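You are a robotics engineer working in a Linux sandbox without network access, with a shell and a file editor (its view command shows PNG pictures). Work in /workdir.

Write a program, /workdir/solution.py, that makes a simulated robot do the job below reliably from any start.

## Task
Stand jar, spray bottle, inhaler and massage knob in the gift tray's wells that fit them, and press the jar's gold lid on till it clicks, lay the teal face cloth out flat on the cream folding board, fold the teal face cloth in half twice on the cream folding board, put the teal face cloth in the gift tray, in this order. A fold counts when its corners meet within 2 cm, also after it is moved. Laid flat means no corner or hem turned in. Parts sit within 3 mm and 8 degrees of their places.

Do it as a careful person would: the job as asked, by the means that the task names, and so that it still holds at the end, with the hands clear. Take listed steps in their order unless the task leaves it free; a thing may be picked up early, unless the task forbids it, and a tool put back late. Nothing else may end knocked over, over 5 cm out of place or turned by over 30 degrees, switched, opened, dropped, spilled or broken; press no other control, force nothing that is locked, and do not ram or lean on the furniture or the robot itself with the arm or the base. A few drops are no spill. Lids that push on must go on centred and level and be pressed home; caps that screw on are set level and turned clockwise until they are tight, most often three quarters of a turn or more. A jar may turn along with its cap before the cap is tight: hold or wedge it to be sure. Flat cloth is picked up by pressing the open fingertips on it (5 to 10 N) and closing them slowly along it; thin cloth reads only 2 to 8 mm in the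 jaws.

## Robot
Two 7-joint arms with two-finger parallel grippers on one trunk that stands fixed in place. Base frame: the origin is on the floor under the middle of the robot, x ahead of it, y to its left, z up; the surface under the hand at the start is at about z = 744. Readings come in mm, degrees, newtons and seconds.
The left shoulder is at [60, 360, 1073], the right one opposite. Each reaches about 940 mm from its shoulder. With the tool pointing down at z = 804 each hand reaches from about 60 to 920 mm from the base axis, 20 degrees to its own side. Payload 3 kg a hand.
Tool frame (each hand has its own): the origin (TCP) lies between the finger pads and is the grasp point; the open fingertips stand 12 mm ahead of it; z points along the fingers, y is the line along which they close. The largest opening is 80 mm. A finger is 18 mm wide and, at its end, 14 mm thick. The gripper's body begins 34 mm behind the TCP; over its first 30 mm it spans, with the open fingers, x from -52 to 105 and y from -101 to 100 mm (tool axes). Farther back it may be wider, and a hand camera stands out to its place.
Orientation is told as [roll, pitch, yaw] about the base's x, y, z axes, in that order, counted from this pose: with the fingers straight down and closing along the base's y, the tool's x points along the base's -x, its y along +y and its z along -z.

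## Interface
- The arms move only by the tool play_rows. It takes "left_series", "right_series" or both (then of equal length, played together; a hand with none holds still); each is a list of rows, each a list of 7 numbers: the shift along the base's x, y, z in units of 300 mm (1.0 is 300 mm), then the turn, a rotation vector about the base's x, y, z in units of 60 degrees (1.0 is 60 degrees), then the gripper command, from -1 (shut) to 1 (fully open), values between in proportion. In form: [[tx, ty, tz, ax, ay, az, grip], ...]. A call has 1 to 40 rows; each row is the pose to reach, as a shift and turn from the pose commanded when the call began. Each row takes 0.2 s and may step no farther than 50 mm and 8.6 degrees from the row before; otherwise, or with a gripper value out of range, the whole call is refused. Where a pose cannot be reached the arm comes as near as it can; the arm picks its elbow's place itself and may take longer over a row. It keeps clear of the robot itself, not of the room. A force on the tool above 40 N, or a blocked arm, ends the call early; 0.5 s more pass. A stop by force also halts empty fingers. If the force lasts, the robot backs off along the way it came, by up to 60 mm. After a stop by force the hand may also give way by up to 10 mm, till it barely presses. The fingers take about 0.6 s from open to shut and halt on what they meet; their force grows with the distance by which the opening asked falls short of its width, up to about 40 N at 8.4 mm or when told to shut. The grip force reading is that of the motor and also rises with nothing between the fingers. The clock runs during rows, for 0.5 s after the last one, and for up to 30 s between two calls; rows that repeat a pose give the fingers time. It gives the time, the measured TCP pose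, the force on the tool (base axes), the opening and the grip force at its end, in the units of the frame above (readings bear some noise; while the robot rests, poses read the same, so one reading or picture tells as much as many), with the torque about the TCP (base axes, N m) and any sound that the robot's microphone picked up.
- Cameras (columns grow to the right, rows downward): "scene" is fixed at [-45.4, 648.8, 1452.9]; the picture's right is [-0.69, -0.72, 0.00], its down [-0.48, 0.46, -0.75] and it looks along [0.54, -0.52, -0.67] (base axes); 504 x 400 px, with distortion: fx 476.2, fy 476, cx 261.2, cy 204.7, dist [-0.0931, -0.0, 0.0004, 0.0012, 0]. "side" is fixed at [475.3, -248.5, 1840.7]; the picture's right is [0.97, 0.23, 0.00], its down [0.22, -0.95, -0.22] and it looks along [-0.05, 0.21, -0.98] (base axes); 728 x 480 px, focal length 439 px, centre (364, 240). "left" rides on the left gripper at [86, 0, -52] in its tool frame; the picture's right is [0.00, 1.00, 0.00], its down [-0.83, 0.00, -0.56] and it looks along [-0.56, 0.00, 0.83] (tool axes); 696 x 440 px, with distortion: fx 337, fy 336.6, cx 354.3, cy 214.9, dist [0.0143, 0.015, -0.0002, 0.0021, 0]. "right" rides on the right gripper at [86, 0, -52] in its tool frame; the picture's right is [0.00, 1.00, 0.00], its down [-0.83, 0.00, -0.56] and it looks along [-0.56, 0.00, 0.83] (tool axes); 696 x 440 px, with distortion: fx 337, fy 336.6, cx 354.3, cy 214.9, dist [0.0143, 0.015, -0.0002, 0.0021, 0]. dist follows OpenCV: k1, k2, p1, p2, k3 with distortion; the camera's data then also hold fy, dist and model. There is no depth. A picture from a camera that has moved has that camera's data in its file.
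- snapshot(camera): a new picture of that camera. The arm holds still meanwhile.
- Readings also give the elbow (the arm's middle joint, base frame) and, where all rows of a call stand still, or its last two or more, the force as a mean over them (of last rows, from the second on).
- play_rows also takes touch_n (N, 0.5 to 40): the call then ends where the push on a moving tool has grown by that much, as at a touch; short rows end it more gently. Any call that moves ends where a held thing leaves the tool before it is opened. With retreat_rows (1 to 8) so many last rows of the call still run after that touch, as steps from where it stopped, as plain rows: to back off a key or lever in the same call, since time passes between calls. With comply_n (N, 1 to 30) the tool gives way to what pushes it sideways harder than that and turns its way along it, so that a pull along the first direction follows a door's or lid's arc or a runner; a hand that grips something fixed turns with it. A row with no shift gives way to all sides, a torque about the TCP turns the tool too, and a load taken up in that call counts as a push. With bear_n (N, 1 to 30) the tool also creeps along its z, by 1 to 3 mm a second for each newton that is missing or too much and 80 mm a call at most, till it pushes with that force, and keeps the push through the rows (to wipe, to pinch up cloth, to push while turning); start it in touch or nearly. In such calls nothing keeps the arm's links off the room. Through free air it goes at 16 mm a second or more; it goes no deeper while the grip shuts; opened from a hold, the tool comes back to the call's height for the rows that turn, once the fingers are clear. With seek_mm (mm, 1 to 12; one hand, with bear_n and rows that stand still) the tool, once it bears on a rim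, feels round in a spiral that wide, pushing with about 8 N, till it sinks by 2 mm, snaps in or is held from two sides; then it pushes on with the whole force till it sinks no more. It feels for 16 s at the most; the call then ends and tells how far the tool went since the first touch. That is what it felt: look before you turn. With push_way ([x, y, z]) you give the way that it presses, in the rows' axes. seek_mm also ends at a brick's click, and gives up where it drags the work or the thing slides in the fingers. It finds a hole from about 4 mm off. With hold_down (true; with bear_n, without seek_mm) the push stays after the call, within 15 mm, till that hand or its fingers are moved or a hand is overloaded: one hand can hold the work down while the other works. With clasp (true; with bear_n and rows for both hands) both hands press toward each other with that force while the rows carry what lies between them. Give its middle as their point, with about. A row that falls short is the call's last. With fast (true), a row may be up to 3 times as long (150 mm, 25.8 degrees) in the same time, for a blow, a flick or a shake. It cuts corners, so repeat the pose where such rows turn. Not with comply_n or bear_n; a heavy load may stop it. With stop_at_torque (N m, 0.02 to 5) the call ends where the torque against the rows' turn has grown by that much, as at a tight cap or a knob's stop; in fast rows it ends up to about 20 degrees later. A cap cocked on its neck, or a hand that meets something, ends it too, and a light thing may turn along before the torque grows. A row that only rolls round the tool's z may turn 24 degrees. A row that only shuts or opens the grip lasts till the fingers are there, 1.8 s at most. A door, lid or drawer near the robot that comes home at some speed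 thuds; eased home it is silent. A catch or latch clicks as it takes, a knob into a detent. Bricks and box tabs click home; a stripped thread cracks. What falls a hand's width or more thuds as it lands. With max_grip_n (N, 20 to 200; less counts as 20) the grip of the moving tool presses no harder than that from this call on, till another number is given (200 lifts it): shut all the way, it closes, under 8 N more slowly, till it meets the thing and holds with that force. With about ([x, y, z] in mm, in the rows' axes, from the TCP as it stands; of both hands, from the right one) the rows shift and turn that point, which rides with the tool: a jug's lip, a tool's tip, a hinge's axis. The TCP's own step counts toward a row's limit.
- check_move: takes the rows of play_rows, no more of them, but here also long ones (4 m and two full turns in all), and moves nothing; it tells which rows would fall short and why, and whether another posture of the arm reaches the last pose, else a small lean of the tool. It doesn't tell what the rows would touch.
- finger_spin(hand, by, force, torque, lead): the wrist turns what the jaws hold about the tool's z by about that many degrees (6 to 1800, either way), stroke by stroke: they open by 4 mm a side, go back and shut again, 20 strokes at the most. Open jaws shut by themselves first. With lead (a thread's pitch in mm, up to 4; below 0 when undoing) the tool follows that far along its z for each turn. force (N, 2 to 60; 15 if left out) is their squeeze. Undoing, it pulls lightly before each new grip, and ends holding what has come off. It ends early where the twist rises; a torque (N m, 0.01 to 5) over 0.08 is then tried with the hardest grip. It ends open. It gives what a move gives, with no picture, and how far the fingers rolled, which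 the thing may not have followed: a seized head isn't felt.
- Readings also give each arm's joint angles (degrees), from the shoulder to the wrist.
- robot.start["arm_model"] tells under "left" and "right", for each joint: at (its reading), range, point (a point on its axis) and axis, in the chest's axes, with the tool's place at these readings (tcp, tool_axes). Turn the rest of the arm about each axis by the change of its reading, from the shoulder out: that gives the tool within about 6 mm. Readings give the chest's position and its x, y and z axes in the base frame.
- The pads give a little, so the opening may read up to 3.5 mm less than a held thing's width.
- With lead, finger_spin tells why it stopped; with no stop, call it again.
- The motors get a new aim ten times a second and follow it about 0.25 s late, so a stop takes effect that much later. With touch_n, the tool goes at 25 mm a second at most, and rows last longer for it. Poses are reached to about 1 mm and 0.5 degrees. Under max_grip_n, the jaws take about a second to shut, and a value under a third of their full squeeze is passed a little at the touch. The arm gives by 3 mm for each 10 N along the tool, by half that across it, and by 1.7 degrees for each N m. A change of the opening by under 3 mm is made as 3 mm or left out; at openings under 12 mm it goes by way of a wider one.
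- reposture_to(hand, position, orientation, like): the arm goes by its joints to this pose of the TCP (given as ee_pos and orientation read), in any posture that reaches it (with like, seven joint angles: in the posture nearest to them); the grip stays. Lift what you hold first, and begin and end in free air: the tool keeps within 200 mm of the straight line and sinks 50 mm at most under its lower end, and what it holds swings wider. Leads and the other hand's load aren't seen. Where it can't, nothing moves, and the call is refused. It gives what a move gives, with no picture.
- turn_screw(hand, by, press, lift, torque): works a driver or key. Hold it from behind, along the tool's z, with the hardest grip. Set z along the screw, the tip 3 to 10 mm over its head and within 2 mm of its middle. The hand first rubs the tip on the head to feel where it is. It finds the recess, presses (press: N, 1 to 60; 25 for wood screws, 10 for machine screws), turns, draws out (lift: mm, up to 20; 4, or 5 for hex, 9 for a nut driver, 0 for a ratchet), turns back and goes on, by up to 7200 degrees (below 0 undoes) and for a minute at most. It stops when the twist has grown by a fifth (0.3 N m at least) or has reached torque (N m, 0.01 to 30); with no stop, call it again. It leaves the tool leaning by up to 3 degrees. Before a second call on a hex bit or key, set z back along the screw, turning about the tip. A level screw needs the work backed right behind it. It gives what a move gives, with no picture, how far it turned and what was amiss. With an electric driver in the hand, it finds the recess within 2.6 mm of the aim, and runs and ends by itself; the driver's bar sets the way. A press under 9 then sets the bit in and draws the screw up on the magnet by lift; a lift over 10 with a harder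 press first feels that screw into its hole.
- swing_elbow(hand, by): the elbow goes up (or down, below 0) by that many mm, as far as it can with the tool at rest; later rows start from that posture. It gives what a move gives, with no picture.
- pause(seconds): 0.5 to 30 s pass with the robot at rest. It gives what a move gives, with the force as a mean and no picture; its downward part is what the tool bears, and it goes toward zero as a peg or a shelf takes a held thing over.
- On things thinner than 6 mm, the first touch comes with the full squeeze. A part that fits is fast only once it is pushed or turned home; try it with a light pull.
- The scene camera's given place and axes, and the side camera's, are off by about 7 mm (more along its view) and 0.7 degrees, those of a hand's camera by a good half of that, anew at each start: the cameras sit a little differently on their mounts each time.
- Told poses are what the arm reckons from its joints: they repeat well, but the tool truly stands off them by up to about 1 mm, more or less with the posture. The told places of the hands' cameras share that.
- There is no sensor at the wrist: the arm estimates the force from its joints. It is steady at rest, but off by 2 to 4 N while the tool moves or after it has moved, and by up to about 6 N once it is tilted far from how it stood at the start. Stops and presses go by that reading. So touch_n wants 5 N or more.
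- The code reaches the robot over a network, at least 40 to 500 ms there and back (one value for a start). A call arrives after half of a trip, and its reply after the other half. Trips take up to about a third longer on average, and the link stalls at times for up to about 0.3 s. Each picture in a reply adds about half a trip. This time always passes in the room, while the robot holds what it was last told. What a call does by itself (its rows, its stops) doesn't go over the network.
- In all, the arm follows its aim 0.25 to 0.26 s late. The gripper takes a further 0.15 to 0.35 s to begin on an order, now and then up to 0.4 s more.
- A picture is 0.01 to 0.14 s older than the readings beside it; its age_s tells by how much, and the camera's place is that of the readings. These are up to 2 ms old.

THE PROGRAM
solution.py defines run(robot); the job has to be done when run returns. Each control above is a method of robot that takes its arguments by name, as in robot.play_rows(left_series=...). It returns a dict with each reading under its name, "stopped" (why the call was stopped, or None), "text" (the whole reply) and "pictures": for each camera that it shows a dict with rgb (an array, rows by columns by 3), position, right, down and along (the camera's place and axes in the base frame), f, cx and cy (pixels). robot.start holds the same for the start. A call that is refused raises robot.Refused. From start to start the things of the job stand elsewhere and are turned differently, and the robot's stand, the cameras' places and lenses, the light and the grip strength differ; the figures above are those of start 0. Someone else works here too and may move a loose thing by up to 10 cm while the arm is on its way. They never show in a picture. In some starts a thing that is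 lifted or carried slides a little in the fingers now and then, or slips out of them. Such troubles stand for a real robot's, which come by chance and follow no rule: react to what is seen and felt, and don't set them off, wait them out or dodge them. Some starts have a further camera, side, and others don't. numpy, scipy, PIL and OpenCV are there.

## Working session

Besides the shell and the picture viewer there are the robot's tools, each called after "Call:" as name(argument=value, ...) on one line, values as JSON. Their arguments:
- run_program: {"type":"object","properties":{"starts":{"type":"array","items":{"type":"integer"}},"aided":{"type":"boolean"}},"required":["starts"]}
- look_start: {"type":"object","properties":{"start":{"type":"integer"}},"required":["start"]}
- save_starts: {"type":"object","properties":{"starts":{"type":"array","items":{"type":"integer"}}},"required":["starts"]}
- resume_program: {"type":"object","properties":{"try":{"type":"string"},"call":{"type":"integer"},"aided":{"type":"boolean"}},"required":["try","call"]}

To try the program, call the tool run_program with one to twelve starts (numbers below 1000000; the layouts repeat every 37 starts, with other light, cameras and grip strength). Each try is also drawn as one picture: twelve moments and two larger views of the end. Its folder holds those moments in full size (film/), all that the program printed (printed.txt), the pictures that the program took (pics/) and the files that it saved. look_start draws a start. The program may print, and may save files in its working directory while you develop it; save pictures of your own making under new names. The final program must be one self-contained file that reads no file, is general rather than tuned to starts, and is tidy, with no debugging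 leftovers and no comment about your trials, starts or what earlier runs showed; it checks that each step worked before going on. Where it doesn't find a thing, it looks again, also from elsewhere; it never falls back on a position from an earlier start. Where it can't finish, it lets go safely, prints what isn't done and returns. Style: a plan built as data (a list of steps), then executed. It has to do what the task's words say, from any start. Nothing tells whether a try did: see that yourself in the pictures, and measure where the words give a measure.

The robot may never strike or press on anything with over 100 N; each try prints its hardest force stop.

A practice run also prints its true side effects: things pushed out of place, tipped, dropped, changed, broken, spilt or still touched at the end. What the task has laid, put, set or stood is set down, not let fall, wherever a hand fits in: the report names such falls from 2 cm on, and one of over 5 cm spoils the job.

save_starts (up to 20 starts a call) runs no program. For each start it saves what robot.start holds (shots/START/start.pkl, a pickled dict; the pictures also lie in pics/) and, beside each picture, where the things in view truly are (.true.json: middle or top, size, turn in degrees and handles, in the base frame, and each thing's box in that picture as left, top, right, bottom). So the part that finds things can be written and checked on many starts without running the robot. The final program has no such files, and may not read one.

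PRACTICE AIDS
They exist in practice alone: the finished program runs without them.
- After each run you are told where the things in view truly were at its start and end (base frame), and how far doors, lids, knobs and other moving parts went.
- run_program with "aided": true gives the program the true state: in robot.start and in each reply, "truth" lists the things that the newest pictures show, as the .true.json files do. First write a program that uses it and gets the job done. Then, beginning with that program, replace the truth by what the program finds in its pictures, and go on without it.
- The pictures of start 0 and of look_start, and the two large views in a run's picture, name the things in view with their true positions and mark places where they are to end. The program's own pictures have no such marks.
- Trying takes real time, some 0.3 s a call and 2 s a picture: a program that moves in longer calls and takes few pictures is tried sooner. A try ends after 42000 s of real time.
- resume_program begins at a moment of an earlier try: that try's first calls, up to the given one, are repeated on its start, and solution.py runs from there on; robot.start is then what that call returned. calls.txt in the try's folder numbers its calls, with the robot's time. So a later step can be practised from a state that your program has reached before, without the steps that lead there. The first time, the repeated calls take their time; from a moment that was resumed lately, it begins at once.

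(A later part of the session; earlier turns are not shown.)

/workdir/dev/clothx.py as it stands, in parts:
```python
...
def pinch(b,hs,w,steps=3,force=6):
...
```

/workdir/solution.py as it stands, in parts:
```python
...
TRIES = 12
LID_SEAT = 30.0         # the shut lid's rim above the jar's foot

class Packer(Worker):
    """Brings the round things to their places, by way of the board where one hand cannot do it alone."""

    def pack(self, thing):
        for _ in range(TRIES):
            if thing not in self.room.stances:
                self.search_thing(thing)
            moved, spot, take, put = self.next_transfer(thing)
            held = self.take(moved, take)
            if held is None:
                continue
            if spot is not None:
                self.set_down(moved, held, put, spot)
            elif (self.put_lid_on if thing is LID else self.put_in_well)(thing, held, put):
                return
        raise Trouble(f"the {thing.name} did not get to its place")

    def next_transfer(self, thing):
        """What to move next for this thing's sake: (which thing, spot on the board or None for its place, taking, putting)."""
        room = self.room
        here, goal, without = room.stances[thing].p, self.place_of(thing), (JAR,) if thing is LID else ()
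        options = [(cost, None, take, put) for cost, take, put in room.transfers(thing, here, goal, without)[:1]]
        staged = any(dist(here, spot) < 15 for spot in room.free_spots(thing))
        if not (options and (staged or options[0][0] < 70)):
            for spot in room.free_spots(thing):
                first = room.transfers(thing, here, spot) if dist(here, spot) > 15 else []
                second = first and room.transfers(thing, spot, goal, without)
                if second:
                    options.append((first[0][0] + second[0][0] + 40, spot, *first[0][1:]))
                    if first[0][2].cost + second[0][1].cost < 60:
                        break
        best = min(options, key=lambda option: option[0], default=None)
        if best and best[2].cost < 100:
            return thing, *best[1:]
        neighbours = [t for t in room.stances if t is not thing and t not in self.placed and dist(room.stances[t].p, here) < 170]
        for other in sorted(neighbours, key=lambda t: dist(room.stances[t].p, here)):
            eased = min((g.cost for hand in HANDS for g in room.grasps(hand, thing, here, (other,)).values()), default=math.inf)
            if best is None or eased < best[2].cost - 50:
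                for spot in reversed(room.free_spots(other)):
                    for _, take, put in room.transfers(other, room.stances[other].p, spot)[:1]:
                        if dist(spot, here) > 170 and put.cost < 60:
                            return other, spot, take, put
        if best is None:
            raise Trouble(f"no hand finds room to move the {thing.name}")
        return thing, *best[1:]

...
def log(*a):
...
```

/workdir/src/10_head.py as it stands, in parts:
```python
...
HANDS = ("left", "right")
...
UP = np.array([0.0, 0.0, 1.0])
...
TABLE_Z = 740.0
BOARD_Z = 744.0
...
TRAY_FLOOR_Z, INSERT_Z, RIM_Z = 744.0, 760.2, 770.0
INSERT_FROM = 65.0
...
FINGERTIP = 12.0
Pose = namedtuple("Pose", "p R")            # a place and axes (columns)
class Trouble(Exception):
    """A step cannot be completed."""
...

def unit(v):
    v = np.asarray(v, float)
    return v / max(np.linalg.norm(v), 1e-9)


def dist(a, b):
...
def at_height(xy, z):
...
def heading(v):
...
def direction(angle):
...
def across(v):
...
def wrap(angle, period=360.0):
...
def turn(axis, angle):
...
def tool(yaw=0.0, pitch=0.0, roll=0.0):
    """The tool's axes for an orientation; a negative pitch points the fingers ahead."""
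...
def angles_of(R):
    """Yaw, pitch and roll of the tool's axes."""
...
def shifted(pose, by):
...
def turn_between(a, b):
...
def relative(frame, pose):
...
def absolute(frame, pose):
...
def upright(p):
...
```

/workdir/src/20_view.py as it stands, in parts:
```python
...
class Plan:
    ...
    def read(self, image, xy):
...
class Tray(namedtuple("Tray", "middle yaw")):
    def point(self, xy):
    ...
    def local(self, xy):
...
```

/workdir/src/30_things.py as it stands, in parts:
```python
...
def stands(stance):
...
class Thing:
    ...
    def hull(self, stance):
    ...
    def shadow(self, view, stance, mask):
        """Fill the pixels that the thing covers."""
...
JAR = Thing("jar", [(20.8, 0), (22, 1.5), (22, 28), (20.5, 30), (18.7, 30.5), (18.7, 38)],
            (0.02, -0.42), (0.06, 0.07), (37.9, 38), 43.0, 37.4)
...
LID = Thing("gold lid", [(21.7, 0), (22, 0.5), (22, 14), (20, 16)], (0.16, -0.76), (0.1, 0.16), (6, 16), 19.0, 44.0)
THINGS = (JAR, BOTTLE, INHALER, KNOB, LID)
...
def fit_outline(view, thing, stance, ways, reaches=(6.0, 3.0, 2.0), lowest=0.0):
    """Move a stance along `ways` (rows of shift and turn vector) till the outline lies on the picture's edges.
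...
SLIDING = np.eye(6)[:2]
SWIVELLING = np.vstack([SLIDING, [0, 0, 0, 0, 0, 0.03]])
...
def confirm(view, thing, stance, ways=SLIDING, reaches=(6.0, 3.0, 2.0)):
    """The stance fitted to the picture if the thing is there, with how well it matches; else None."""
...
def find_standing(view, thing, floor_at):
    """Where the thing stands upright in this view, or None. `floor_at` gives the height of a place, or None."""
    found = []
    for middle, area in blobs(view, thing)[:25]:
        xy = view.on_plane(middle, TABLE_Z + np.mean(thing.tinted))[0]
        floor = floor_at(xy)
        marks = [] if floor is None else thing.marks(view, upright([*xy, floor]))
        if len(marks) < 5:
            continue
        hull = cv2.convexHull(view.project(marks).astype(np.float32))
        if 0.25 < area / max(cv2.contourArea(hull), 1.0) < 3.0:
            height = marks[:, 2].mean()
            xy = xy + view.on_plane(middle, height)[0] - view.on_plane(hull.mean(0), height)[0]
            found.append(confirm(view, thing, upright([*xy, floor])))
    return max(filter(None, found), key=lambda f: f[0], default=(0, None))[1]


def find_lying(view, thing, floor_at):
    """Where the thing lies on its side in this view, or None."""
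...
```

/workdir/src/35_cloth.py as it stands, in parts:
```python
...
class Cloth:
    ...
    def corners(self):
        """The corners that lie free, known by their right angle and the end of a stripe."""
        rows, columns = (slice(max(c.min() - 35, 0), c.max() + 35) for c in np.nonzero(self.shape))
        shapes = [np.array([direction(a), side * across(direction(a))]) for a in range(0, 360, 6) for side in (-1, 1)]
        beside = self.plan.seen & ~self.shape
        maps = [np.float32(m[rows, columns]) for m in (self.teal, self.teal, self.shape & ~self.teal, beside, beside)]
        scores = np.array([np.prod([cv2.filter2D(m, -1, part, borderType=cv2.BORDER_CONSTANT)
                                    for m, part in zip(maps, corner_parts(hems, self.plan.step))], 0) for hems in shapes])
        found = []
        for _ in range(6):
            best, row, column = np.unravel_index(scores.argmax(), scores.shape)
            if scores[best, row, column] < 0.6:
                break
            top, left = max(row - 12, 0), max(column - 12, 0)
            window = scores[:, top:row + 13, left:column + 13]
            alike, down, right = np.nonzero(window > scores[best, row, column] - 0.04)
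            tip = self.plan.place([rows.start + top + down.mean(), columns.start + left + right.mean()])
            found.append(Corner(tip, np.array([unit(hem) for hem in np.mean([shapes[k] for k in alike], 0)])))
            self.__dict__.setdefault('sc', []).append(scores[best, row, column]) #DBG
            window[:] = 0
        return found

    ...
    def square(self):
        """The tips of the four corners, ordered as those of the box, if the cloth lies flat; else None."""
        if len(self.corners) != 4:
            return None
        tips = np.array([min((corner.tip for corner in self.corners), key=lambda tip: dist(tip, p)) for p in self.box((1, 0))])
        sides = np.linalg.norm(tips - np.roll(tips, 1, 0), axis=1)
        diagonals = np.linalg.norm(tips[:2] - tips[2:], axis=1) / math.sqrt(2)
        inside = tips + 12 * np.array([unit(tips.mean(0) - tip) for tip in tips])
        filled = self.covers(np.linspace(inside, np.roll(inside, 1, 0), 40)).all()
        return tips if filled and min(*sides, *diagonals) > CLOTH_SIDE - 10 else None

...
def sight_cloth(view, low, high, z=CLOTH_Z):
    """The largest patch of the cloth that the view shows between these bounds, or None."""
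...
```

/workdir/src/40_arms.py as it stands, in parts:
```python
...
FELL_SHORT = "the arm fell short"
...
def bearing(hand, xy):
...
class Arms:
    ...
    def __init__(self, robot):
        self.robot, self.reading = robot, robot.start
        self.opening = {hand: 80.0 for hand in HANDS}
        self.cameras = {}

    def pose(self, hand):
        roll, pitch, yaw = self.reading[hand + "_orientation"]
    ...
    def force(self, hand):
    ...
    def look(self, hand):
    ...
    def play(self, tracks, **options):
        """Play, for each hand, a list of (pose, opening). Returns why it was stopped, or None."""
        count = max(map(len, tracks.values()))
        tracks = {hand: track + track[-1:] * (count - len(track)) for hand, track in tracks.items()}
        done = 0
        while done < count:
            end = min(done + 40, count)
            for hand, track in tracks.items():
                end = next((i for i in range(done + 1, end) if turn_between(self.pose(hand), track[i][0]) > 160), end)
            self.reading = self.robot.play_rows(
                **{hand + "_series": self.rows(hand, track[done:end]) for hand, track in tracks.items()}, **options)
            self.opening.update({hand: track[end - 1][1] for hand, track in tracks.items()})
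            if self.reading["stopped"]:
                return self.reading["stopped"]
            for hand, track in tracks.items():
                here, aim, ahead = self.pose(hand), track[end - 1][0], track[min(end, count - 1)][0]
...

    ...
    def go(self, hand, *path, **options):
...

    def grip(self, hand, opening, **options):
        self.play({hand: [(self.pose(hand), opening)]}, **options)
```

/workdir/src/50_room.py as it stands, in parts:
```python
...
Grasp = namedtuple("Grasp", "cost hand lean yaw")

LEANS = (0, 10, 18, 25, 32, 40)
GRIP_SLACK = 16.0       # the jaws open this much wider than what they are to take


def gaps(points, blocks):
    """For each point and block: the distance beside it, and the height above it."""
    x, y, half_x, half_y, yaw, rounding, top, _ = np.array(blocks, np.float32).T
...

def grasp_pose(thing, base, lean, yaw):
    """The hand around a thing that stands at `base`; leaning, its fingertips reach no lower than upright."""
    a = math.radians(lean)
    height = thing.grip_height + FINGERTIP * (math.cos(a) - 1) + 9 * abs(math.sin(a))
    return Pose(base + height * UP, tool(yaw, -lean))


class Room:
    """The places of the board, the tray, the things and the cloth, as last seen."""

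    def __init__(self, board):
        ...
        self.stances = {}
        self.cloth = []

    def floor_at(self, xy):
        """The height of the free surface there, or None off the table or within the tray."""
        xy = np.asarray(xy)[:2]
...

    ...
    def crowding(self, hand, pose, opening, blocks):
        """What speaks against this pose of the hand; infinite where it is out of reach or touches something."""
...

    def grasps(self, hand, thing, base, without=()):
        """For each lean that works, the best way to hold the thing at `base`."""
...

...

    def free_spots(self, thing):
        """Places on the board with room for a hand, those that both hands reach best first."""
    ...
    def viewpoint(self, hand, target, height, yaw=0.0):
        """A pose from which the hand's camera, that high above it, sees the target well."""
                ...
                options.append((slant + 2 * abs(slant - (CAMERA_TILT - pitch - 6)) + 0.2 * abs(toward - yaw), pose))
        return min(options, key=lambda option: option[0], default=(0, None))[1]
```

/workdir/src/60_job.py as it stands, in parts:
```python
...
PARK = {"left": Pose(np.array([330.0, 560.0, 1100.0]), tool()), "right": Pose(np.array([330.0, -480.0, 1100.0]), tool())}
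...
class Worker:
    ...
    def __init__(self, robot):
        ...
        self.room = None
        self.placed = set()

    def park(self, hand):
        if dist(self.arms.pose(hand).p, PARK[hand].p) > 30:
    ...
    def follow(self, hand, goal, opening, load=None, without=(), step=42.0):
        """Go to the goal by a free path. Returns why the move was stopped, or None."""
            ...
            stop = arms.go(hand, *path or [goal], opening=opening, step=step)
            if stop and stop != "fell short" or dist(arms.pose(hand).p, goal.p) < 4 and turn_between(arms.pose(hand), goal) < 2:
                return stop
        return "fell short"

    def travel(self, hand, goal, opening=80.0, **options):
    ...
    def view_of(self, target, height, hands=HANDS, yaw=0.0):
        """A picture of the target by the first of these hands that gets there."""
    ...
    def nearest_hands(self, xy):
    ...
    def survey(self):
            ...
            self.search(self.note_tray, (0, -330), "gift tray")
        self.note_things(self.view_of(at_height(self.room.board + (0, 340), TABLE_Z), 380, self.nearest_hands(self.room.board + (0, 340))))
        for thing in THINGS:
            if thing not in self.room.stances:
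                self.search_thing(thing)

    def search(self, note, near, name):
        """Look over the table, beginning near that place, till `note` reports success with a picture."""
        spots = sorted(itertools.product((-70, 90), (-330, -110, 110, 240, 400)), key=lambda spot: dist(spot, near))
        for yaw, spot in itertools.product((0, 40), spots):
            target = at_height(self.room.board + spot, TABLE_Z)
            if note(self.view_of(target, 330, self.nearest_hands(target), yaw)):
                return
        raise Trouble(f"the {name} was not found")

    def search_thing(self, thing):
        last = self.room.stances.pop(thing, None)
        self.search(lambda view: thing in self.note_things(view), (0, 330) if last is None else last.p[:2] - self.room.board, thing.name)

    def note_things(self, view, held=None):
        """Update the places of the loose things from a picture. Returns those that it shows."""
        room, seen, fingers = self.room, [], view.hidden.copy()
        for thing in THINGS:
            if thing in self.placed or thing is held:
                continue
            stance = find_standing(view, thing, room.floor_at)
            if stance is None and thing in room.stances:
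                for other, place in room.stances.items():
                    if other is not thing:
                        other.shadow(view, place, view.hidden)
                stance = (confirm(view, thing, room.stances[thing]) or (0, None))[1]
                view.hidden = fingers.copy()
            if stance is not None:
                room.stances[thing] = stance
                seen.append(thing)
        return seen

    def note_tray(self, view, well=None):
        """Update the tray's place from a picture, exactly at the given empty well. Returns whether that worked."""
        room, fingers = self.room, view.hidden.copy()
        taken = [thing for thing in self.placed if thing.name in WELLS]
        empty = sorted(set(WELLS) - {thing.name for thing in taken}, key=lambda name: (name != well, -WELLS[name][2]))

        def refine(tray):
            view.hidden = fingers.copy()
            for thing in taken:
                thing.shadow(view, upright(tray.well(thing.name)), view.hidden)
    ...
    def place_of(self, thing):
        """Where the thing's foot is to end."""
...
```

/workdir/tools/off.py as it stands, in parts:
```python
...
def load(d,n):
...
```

```bash
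cd /workdir; python3 - <<'E'
def sub(f,a,b):
    s=open(f).read(); assert s.count(a)==1,(f,a,s.count(a)); open(f,'w').write(s.replace(a,b))
f='src/35_cloth.py'
sub(f,"column] < 0.6","column] < 0.85")
sub(f,"            self.__dict__.setdefault('sc', []).append(scores[best, row, column]) #DBG\n","")
f='src/40_arms.py'
sub(f,"        self.cameras = {}\n","        self.cameras = {}\n        self.sounds = []\n")
sub(f,'''            if self.reading["stopped"]:''','''            self.sounds.append(self.reading.get("heard"))
            if self.reading["stopped"]:''')
sub(f,'''    def grip(self, hand, opening, **options):
        self.play({hand: [(self.pose(hand), opening)]}, **options)
''','''    def grip(self, hand, opening):
        self.play({hand: [(self.pose(hand), opening)]})

    def press(self, hand, force, rows, **options):
        """Bear straight down with this force."""
        return self.play({hand: [(self.pose(hand), self.opening[hand])] * rows}, bear_n=force, push_way=[0, 0, -1], **options)
''')
f='src/50_room.py'
s=open(f).read()
a=s.index('class Room')
s=s[:a]+'''def lean_for(held):
    """The lean of the hand at which a held thing is upright."""
    return math.degrees(math.atan2(-held.R[0, 2], -held.R[2, 2]))


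def holding_pose(held, yaw, base):
    """The hand that holds a thing upright with its foot at `base`."""
    R = tool(yaw, -lean_for(held))
    return Pose(base - R @ held.p, R)


'''+s[a:]
s=s.replace('''def grasp_pose(thing, base, lean, yaw):
    """The hand around a thing that stands at `base`; leaning, its fingertips reach no lower than upright."""
    a = math.radians(lean)
    height = thing.grip_height + FINGERTIP * (math.cos(a) - 1) + 9 * abs(math.sin(a))
    return Pose(base + height * UP, tool(yaw, -lean))
''','''def tip_depth(lean):
    """How far the fingertips of a leaning hand reach below its TCP."""
    return FINGERTIP * math.cos(math.radians(lean)) + 9 * abs(math.sin(math.radians(lean)))


def grasp_pose(thing, stance, lean, yaw):
    """The hand around a thing; if that lies, `yaw` only tells which way round."""
    if stands(stance):
        return Pose(stance.p + (thing.grip_height - FINGERTIP + tip_depth(lean)) * UP, tool(yaw, -lean))
    middle = stance.p + min(thing.grip_height, thing.height - 6) * stance.R[:, 2]
    lowest = stance.p[2] - thing.profile[1, 0] + 3 + tip_depth(lean)
    return Pose(at_height(middle, max(middle[2], lowest)), tool(yaw + wrap(heading(stance.R[:, 2]) - yaw, 180), -lean))
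''')
s=s.replace("LEANS = (0, 10, 18, 25, 32, 40)\n","LEANS = (0, 10, 18, 25, 32, 40)\nRIGHTING_LEANS = (-58, -50, 22)\nYAWS = range(-170, 171, 10)\n")
s=s.replace('''        """The height of the free surface there, or None off the table or within the tray."""''','''        """The height of the surface there, or None off the table."""''')
s=s.replace('''            return None
        return BOARD_Z if''','''            return INSERT_Z if self.tray.local(xy)[1] > INSERT_FROM else TRAY_FLOOR_Z
        return BOARD_Z if''')
a=s.index('    def grasps('); b=s.index('    def free_spots')
s=s[:a]+'''    def near(self, point, without=()):
        return [block for block in self.blocks(without) if gaps(point[None], [block])[0] < 220]

    def grasps(self, hand, thing, stance, without=()):
        """For each lean that works, the best way to hold the thing."""
        blocks, best = self.near(stance.p, (thing, *without)), {}
        ways = itertools.product(LEANS, YAWS) if stands(stance) else \\
            [(lean, wrap(heading(stance.R[:, 2]) + 180 * (lean > 0))) for lean in RIGHTING_LEANS]
        for lean, yaw in ways:
            cost = self.crowding(hand, grasp_pose(thing, stance, lean, yaw), thing.grip_width + GRIP_SLACK, blocks)
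            cost += 0.5 * abs(lean) + 0.05 * abs(yaw - bearing(hand, stance.p))
            cost += sum(80 for place, other in self.failures if other.hand == hand and dist(place, stance.p) < 10
                        and abs(other.lean - lean) < 5 and abs(other.yaw - yaw) < 25)
            if cost < (best[lean].cost if lean in best else math.inf):
                best[lean] = Grasp(cost, hand, lean, yaw)
        return best

    def putting(self, hand, thing, held, base, without=()):
        """The best way to stand a held thing at `base`; its cost is infinite if there is none."""
        blocks = self.near(base, without)
        return min(Grasp(self.crowding(hand, holding_pose(held, yaw, base), thing.grip_width + GRIP_SLACK, blocks)
                         + 0.05 * abs(yaw - bearing(hand, base)), hand, lean_for(held), yaw) for yaw in YAWS)

    def transfers(self, thing, stance, goal, without=()):
        """The ways for one hand to stand the thing at `goal`: (cost, taking, putting), the best first."""
        found = []
        for hand in HANDS:
            for take in self.grasps(hand, thing, stance).values():
                held = relative(grasp_pose(thing, stance, take.lean, take.yaw), stance)
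                put = self.putting(hand, thing, held, goal, (thing, *without))
                if put.cost < math.inf:
                    found.append((take.cost + put.cost + 0.5 * abs(put.lean), take, put))
        return sorted(found)

    def reaching(self, hand, point, yaw):
        """The hand at this point, leaning toward it or back no more than it has to: (cost, pose)."""
        axis, blocks = at_height(across(direction(bearing(hand, point))), 0), self.near(point)
        poses = [(lean, Pose(point, turn(axis, -lean) @ tool(yaw))) for lean in (0, 8, 16, 22, 28, 35, -12, -25)]
        return min(((self.crowding(hand, pose, CLOTH_BITE, blocks) + abs(lean), pose) for lean, pose in poses), key=first)

    def pinching(self, hand, pinch, bite):
        """The ways to set the open fingertips on the cloth, one on each side of its edge: (cost, yaw, pose)."""
        middle = pinch.edge + (bite / 2 - BITE_BEYOND) * pinch.inward
        floor = self.floor_at(middle) or TABLE_Z
        blocks, found = self.near(at_height(middle, floor)), []
        for yaw, lean in itertools.product((wrap(heading(pinch.inward) + 90), wrap(heading(pinch.inward) - 90)), (0, 12, -12, 22, -22)):
            R = turn(at_height(across(pinch.inward), 0), -BITE_ROLL) @ tool(yaw, -lean)
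            pose = Pose(at_height(middle, floor + tip_depth(lean) + 4), R)
            found.append((self.crowding(hand, shifted(pose, 10 * UP), bite, blocks) + 2 * abs(lean), yaw, pose))
        return sorted((option for option in found if option[0] < math.inf), key=first)

'''+s[b:]
s=s.replace("        self.cloth = []\n","        self.cloth = []\n        self.failures = []\n")
s=s.replace("GRIP_SLACK = 16.0       # the jaws open this much wider than what they are to take\n","""GRIP_SLACK = 16.0       # the jaws open this much wider than what they are to take
CLOTH_BITE = 40.0       # their opening for a pinch of cloth
BITE_BEYOND = 4.0       # there the outer finger stands this far beyond the edge
BITE_ROLL = 4.0         # and lower than the inner one by this angle
""")
s=s.replace("key=lambda option: option[0]","key=first")
open(f,'w').write(s)
sub('src/10_head.py','def unit(v):','def first(option):\n    return option[0]\n\n\ndef unit(v):')
s=open('src/30_things.py').read().replace("key=lambda f: f[0]","key=first"); open('src/30_things.py','w').write(s)

f='src/60_job.py'
s=open(f).read()
s=s.replace('''            if stop and stop != "fell short" or dist(arms.pose(hand).p, goal.p) < 4 and turn_between(arms.pose(hand), goal) < 2:
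                return stop
        return "fell short"
''','''            if stop != FELL_SHORT:
                break
        return stop
''')
s=s.replace('''        self.note_things(self.view_of(at_height(self.room.board + (0, 340), TABLE_Z), 380, self.nearest_hands(self.room.board + (0, 340))))
        for thing in THINGS:
            if thing not in self.room.stances:
                self.search_thing(thing)
''','''        view = self.view_of(at_height(self.room.board + (-70, 340), TABLE_Z), 400)
        self.note_things(view)
        self.note_cloth(view)
        for thing in THINGS:
            if thing not in self.room.stances:
                self.search_thing(thing)
        return True
''')
a=s.index('    def search(self'); b=s.index('    def note_tray')
s=s[:a]+'''    def search(self, note, near, name):
        """Look over the table, beginning at that place, till `note` reports success with a picture."""
        spots = sorted(itertools.product((-90, 90), (-330, -110, 110, 350)), key=lambda spot: dist(spot, near))
        for yaw, spot in itertools.product((0, 40), [near, *spots]):
            target = at_height(self.room.board + spot, TABLE_Z)
            found = note(self.view_of(target, 300, self.nearest_hands(target), yaw))
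            if found:
                return found
        raise Trouble(f"the {name} was not found")

    def search_thing(self, thing):
        last = self.room.stances.pop(thing, None)
        near = (0, 330) if last is None else np.clip(last.p[:2] - self.room.board, -140, (140, 430))
        self.search(lambda view: self.note_thing(view, thing, lying=True), near, thing.name)

    def note_things(self, view):
        for thing in THINGS:
            if thing not in self.placed and not (self.load and self.load.thing is thing):
                self.note_thing(view, thing)

    def note_thing(self, view, thing, lying=False):
        """Update a loose thing's place from a picture. Returns whether that shows it."""
        room, fingers = self.room, view.hidden.copy()
        last = room.stances.get(thing)
        stance = find_standing(view, thing, room.floor_at) if last is None or stands(last) else None
        if stance is None and last is not None:
            for other, place in room.stances.items():
                if other is not thing:
                    other.shadow(view, place, view.hidden)
            stance = (confirm(view, thing, last, SLIDING if stands(last) else SWIVELLING) or (0, None))[1]
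            view.hidden = fingers
        if stance is None and lying:
            stance = find_lying(view, thing, room.floor_at)
        if stance is not None:
            room.stances[thing] = stance
        return stance is not None

    def note_cloth(self, view):
        """The cloth in a picture, or None; the hands will keep clear of it."""
        cloth = sight_cloth(view, self.room.low - 90, self.room.high + 30)
        if cloth:
            self.room.cloth = cloth.blocks()
        return cloth

'''+s[b:]
s=s.replace("np.clip(last.p[:2] - self.room.board, -140, (140, 430))","np.clip(last.p[:2] - self.room.board, (-140, -400), (140, 430))")
s=s.replace("        self.placed = set()\n","        self.placed = set()\n        self.load = None\n")
open(f,'w').write(s)
E
cat > src/65_rigid.py <<'E'


# ---------------------------------------------------------------- packing the round things

TRIES = 12
LID_SEAT = 30.0         # the shut lid's rim above the jar's foot

Load = namedtuple("Load", "hand thing held")        # `held` is the thing's stance in the tool frame


class Packer(Worker):
    """Brings the round things to their places, by way of the board where one hand cannot do it alone."""

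    def pack(self, thing):
        for _ in range(TRIES):
            moved, spot, grasp = self.next_transfer(thing)
            if not self.take(moved, grasp):
                continue
            if spot is None and (self.put_lid_on() if thing is LID else self.put_in_well()):
                return True
            if self.load:
                self.set_down(spot)
        raise Trouble(f"the {thing.name} did not get to its place")

    def next_transfer(self, thing):
        """What to move next for this thing's sake: (which thing, spot on the board or None for its place, grasp)."""
        room = self.room
        here, goal, without = room.stances[thing], self.place_of(thing), (JAR,) if thing is LID else ()
        options = [(cost, None, take) for cost, take, _ in room.transfers(thing, here, goal, without)[:1] if stands(here)]
        staged = any(dist(here.p, spot) < 15 for spot in room.free_spots(thing))
        if not (options and (staged or options[0][0] < 70)):
            for spot in room.free_spots(thing):
                there = room.transfers(thing, here, spot) if dist(here.p, spot) > 15 or not stands(here) else []
                onward = there and room.transfers(thing, upright(spot), goal, without)
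                if onward:
                    options.append((there[0][0] + onward[0][0] + 40, spot, there[0][1]))
                    if there[0][2].cost + onward[0][1].cost < 60:
                        break
        _, spot, take = min(options, key=first, default=(0, None, None))
        if take and take.cost < 100:
            return thing, spot, take
        neighbours = [t for t in room.stances if t is not thing and t not in self.placed and dist(room.stances[t].p, here.p) < 170]
        for other in sorted(neighbours, key=lambda t: dist(room.stances[t].p, here.p)):
            eased = min((g.cost for hand in HANDS for g in room.grasps(hand, thing, here, (other,)).values()), default=math.inf)
            if take is None or eased < take.cost - 50:
                for aside in reversed(room.free_spots(other)):
                    for _, taking, putting in room.transfers(other, room.stances[other], aside)[:1]:
                        if dist(aside, here.p) > 170 and putting.cost < 60:
                            return other, aside, taking
        if take is None:
            raise Trouble(f"no hand finds room to move the {thing.name}")
        return thing, spot, take

    def take(self, thing, grasp):
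        """Grip the thing. Returns whether it is in the hand."""
        arms, room, hand, opening = self.arms, self.room, grasp.hand, thing.grip_width + GRIP_SLACK
        expected = room.stances[thing]
        rise = (thing.height - thing.grip_height if stands(expected) else thing.radius) + FINGERTIP + 5
        stop = self.travel(hand, shifted(grasp_pose(thing, expected, grasp.lean, grasp.yaw), (rise + 25) * UP), opening)
        view = arms.look(hand)
        self.note_things(view)
        if not self.note_thing(view, thing):
            room.failures.append((expected.p, grasp))
            self.search_thing(thing)
            return False
        stance = room.stances[thing]
        if dist(stance.p, expected.p) > 8:
            return False
        pose = grasp_pose(thing, stance, grasp.lean, grasp.yaw)
        if not (stop or arms.go(hand, shifted(pose, rise * UP)) or arms.go(hand, pose, touch_n=9)):
            arms.grip(hand, 0.0)
            if -5 < arms.width(hand) - thing.grip_width < 7:
                view = arms.look(hand)
                stance = fit_outline(view, thing, stance, SLIDING if stands(stance) else SWIVELLING, (4.0, 2.0))[0]
                self.load = Load(hand, thing, relative(view.hand, stance))
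                del room.stances[thing]
                return True
            arms.grip(hand, opening)
        room.failures.append((stance.p, grasp))
        arms.go(hand, shifted(arms.pose(hand), (rise + 25) * UP))
        return False

    def load_stance(self):
        return absolute(self.arms.pose(self.load.hand), self.load.held)

    def carry(self, base, height, without=()):
        """Bring the load upright to that height over `base` and look at it. Returns the picture, or None."""
        arms, (hand, thing, _) = self.arms, self.load
        for _ in range(3):
            held, width = self.load.held, arms.width(hand)
            put = self.room.putting(hand, thing, held, base, without)
            if put.cost == math.inf:
                return None
            stop = self.travel(hand, holding_pose(held, put.yaw, base + height * UP), 0.0, load=thing.hull(held), step=32.0)
            if arms.width(hand) < 3 or abs(arms.width(hand) - width) > 2 and arms.force(hand)[2] > 5:
                self.lose_load()
                return None
            view = arms.look(hand)
            slid = self.check_hold(view)
            if stop:
                return None
            if not slid:
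                thing.shadow(view, self.load_stance(), view.hidden)
                return view
        return None

    def check_hold(self, view):
        """Measure how the load sits in the fingers. Returns whether it has slid."""
        hand, thing, held = self.load
        x, y, z = view.hand.R.T
        ways = np.array([[*x, 0, 0, 0], [*y * 0.3, 0, 0, 0], [*z, 0, 0, 0], [0, 0, 0, *y * 0.0175]])
        share_before = fit_outline(view, thing, self.load_stance(), ways[:2] * 0.1, (2.0,))[1]
        fits = [fit_outline(view, thing, absolute(view.hand, Pose(turn((0, 1, 0), tilt) @ held.p + (0, 0, drop), turn((0, 1, 0), tilt) @ held.R)),
                            ways) for drop, tilt in ((0, 0), (8, 0), (16, 0), (4, -12), (4, 12))]
        stance, share = max(fits, key=lambda fit: fit[1])
        now = relative(view.hand, stance)
        log('inhand', thing.name, held.p, now.p, round(lean_for(now) - lean_for(held), 1), round(share_before, 2), round(share, 2)) #DBG
        slid = share > max(share_before + 0.1, 0.55) and (dist(now.p, held.p) > 3 or turn_between(now, held) > 4.5)
        if slid:
            self.load = Load(hand, thing, now)
        return slid

    def let_go(self):
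        """Open the jaws a little and rise clear of the load."""
        arms, (hand, thing, held) = self.arms, self.load
        self.room.stances[thing], self.load = self.load_stance(), None
        arms.grip(hand, thing.grip_width + 12)
        arms.go(hand, shifted(arms.pose(hand), (thing.height - thing.grip_height + FINGERTIP + 30) * UP))

    def lose_load(self):
        thing = self.load.thing
        self.let_go()
        self.search_thing(thing)

    def lower(self, base, beyond):
        """Bring the load's foot to just over `base`, and on down till it touches."""
        arms, (hand, _, held) = self.arms, self.load
        yaw = angles_of(arms.pose(hand).R)[0]
        heights = [h for h in (20, 5) if h < self.load_stance().p[2] - base[2] or h == 5]
        if arms.go(hand, *(holding_pose(held, yaw, base + h * UP) for h in heights)) is None:
            arms.go(hand, holding_pose(held, yaw, base - beyond * UP), touch_n=6)

    def set_down(self, spot=None):
        """Stand the load on the board: on that spot, else on the first that will do."""
        thing = self.load.thing
        for base in ([] if spot is None else [spot]) + self.room.free_spots(thing):
            if self.carry(base, 25):
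                self.lower(base, 10)
                self.let_go()
                self.room.stances[thing] = upright(base)
            if self.load is None:
                return
        raise Trouble(f"the {thing.name} could not be set down")

    def find_tray_again(self, thing):
        """Look from higher up for a tray that is no longer where it was."""
        hand, middle = self.load.hand, at_height(self.room.tray.middle, RIM_Z)
        self.follow(hand, self.room.viewpoint(hand, middle, 300) or PARK[hand], 0.0, load=thing.hull(self.load.held), step=32.0)
        view = self.arms.look(hand)
        thing.shadow(view, self.load_stance(), view.hidden)
        return self.note_tray(view)

    def over_place(self, height, aim, without=()):
        """Carry the load over its place, which `aim` measures in a picture. Returns that place, or None."""
        thing = self.load.thing
        for _ in range(3):
            expected = self.place_of(thing)
            view = self.carry(expected, height, without)
            if view is None:
                return None
            place = aim(view)
            if place is not None and dist(place, expected) < 8:
                return place
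            if place is None and not self.find_tray_again(thing):
                return None
        return None

    def put_in_well(self):
        hand, thing, _ = self.load
        well = self.over_place(70, lambda view: self.place_of(thing) if self.note_tray(view, thing.name) else None)
        if well is None:
            return False
        self.lower(at_height(well, INSERT_Z), INSERT_Z - well[2] + 4)
        log('depth', self.load_stance().p - well) #DBG
        if self.load_stance().p[2] > well[2] + 4 and self.arms.width(hand) > 3:
            self.arms.press(hand, 10, 3, seek_mm=4)
            log('seek', self.load_stance().p - well) #DBG
            if self.load_stance().p[2] > well[2] + 10 and not self.check_hold(self.arms.look(hand)):
                return False
        self.let_go()
        return self.accept(hand, thing)

    def put_lid_on(self):
        arms, hand = self.arms, self.load.hand

        def on_jar(view):
            jar, share = fit_outline(view, JAR, self.room.stances[JAR], SLIDING, lowest=INSERT_Z + 2)
            log('jar', jar.p - self.room.stances[JAR].p, share) #DBG
            return jar.p + LID_SEAT * UP if share > 0.6 else None

        seat = self.over_place(60, on_jar, (JAR,))
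        if seat is None:
            return False
        arms.sounds.clear()
        self.lower(seat + (JAR.height - LID_SEAT) * UP, 14)
        arms.press(hand, 12, 6)
        log('lid', self.load_stance().p - seat) #DBG
        if self.load_stance().p[2] > seat[2] + 4.5 and "snap" not in arms.sounds:
            return False
        R, lean = arms.pose(hand).R, lean_for(self.load.held)
        self.let_go()
        pad = np.array([9 * np.clip(lean / 5, -1, 1), 0, FINGERTIP])
        on_top = Pose(seat + LID.height * UP - R @ pad, R)
        if "snap" not in arms.sounds:
            arms.go(hand, shifted(on_top, 25 * UP), shifted(on_top, 7 * UP), opening=0.0)
            arms.go(hand, shifted(on_top, -3 * UP), touch_n=8)
            arms.press(hand, 30, 8)
            if "snap" not in arms.sounds:
                arms.go(hand, shifted(arms.pose(hand), -9 * UP), step=1.5, ease=False)
            arms.go(hand, shifted(on_top, 50 * UP))
        if "snap" not in arms.sounds:
            self.room.stances[LID] = upright(seat)
            return False
        return self.accept(hand, LID)

    def sits_home(self, view, thing):
        place = self.place_of(thing)
        for other, stance in self.room.stances.items():
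            if other is not thing and dist(stance.p[:2], view.place[:2]) < dist(place[:2], view.place[:2]) - 5:
                other.shadow(view, stance, view.hidden)
        stance, share = fit_outline(view, thing, upright(place), SLIDING, lowest=INSERT_Z + 2)
        log('home', thing.name, stance.p - place, round(share, 2)) #DBG
        return share > 0.55 and dist(stance.p, place) < 4.5

    def accept(self, hand, thing):
        """Check by looking that the thing is at its place; if not, find out where it is."""
        home = self.sits_home(self.arms.look(hand), thing)
        if not home:
            view = self.view_of(self.place_of(thing), 240, [hand])
            self.placed.add(thing)
            self.note_tray(view)
            home = self.sits_home(view, thing)
        if home:
            self.placed.add(thing)
            self.room.stances[thing] = upright(self.place_of(thing))
        else:
            self.placed.discard(thing)
            self.search_thing(thing)
        return home
E
```

```text
(no output)
```

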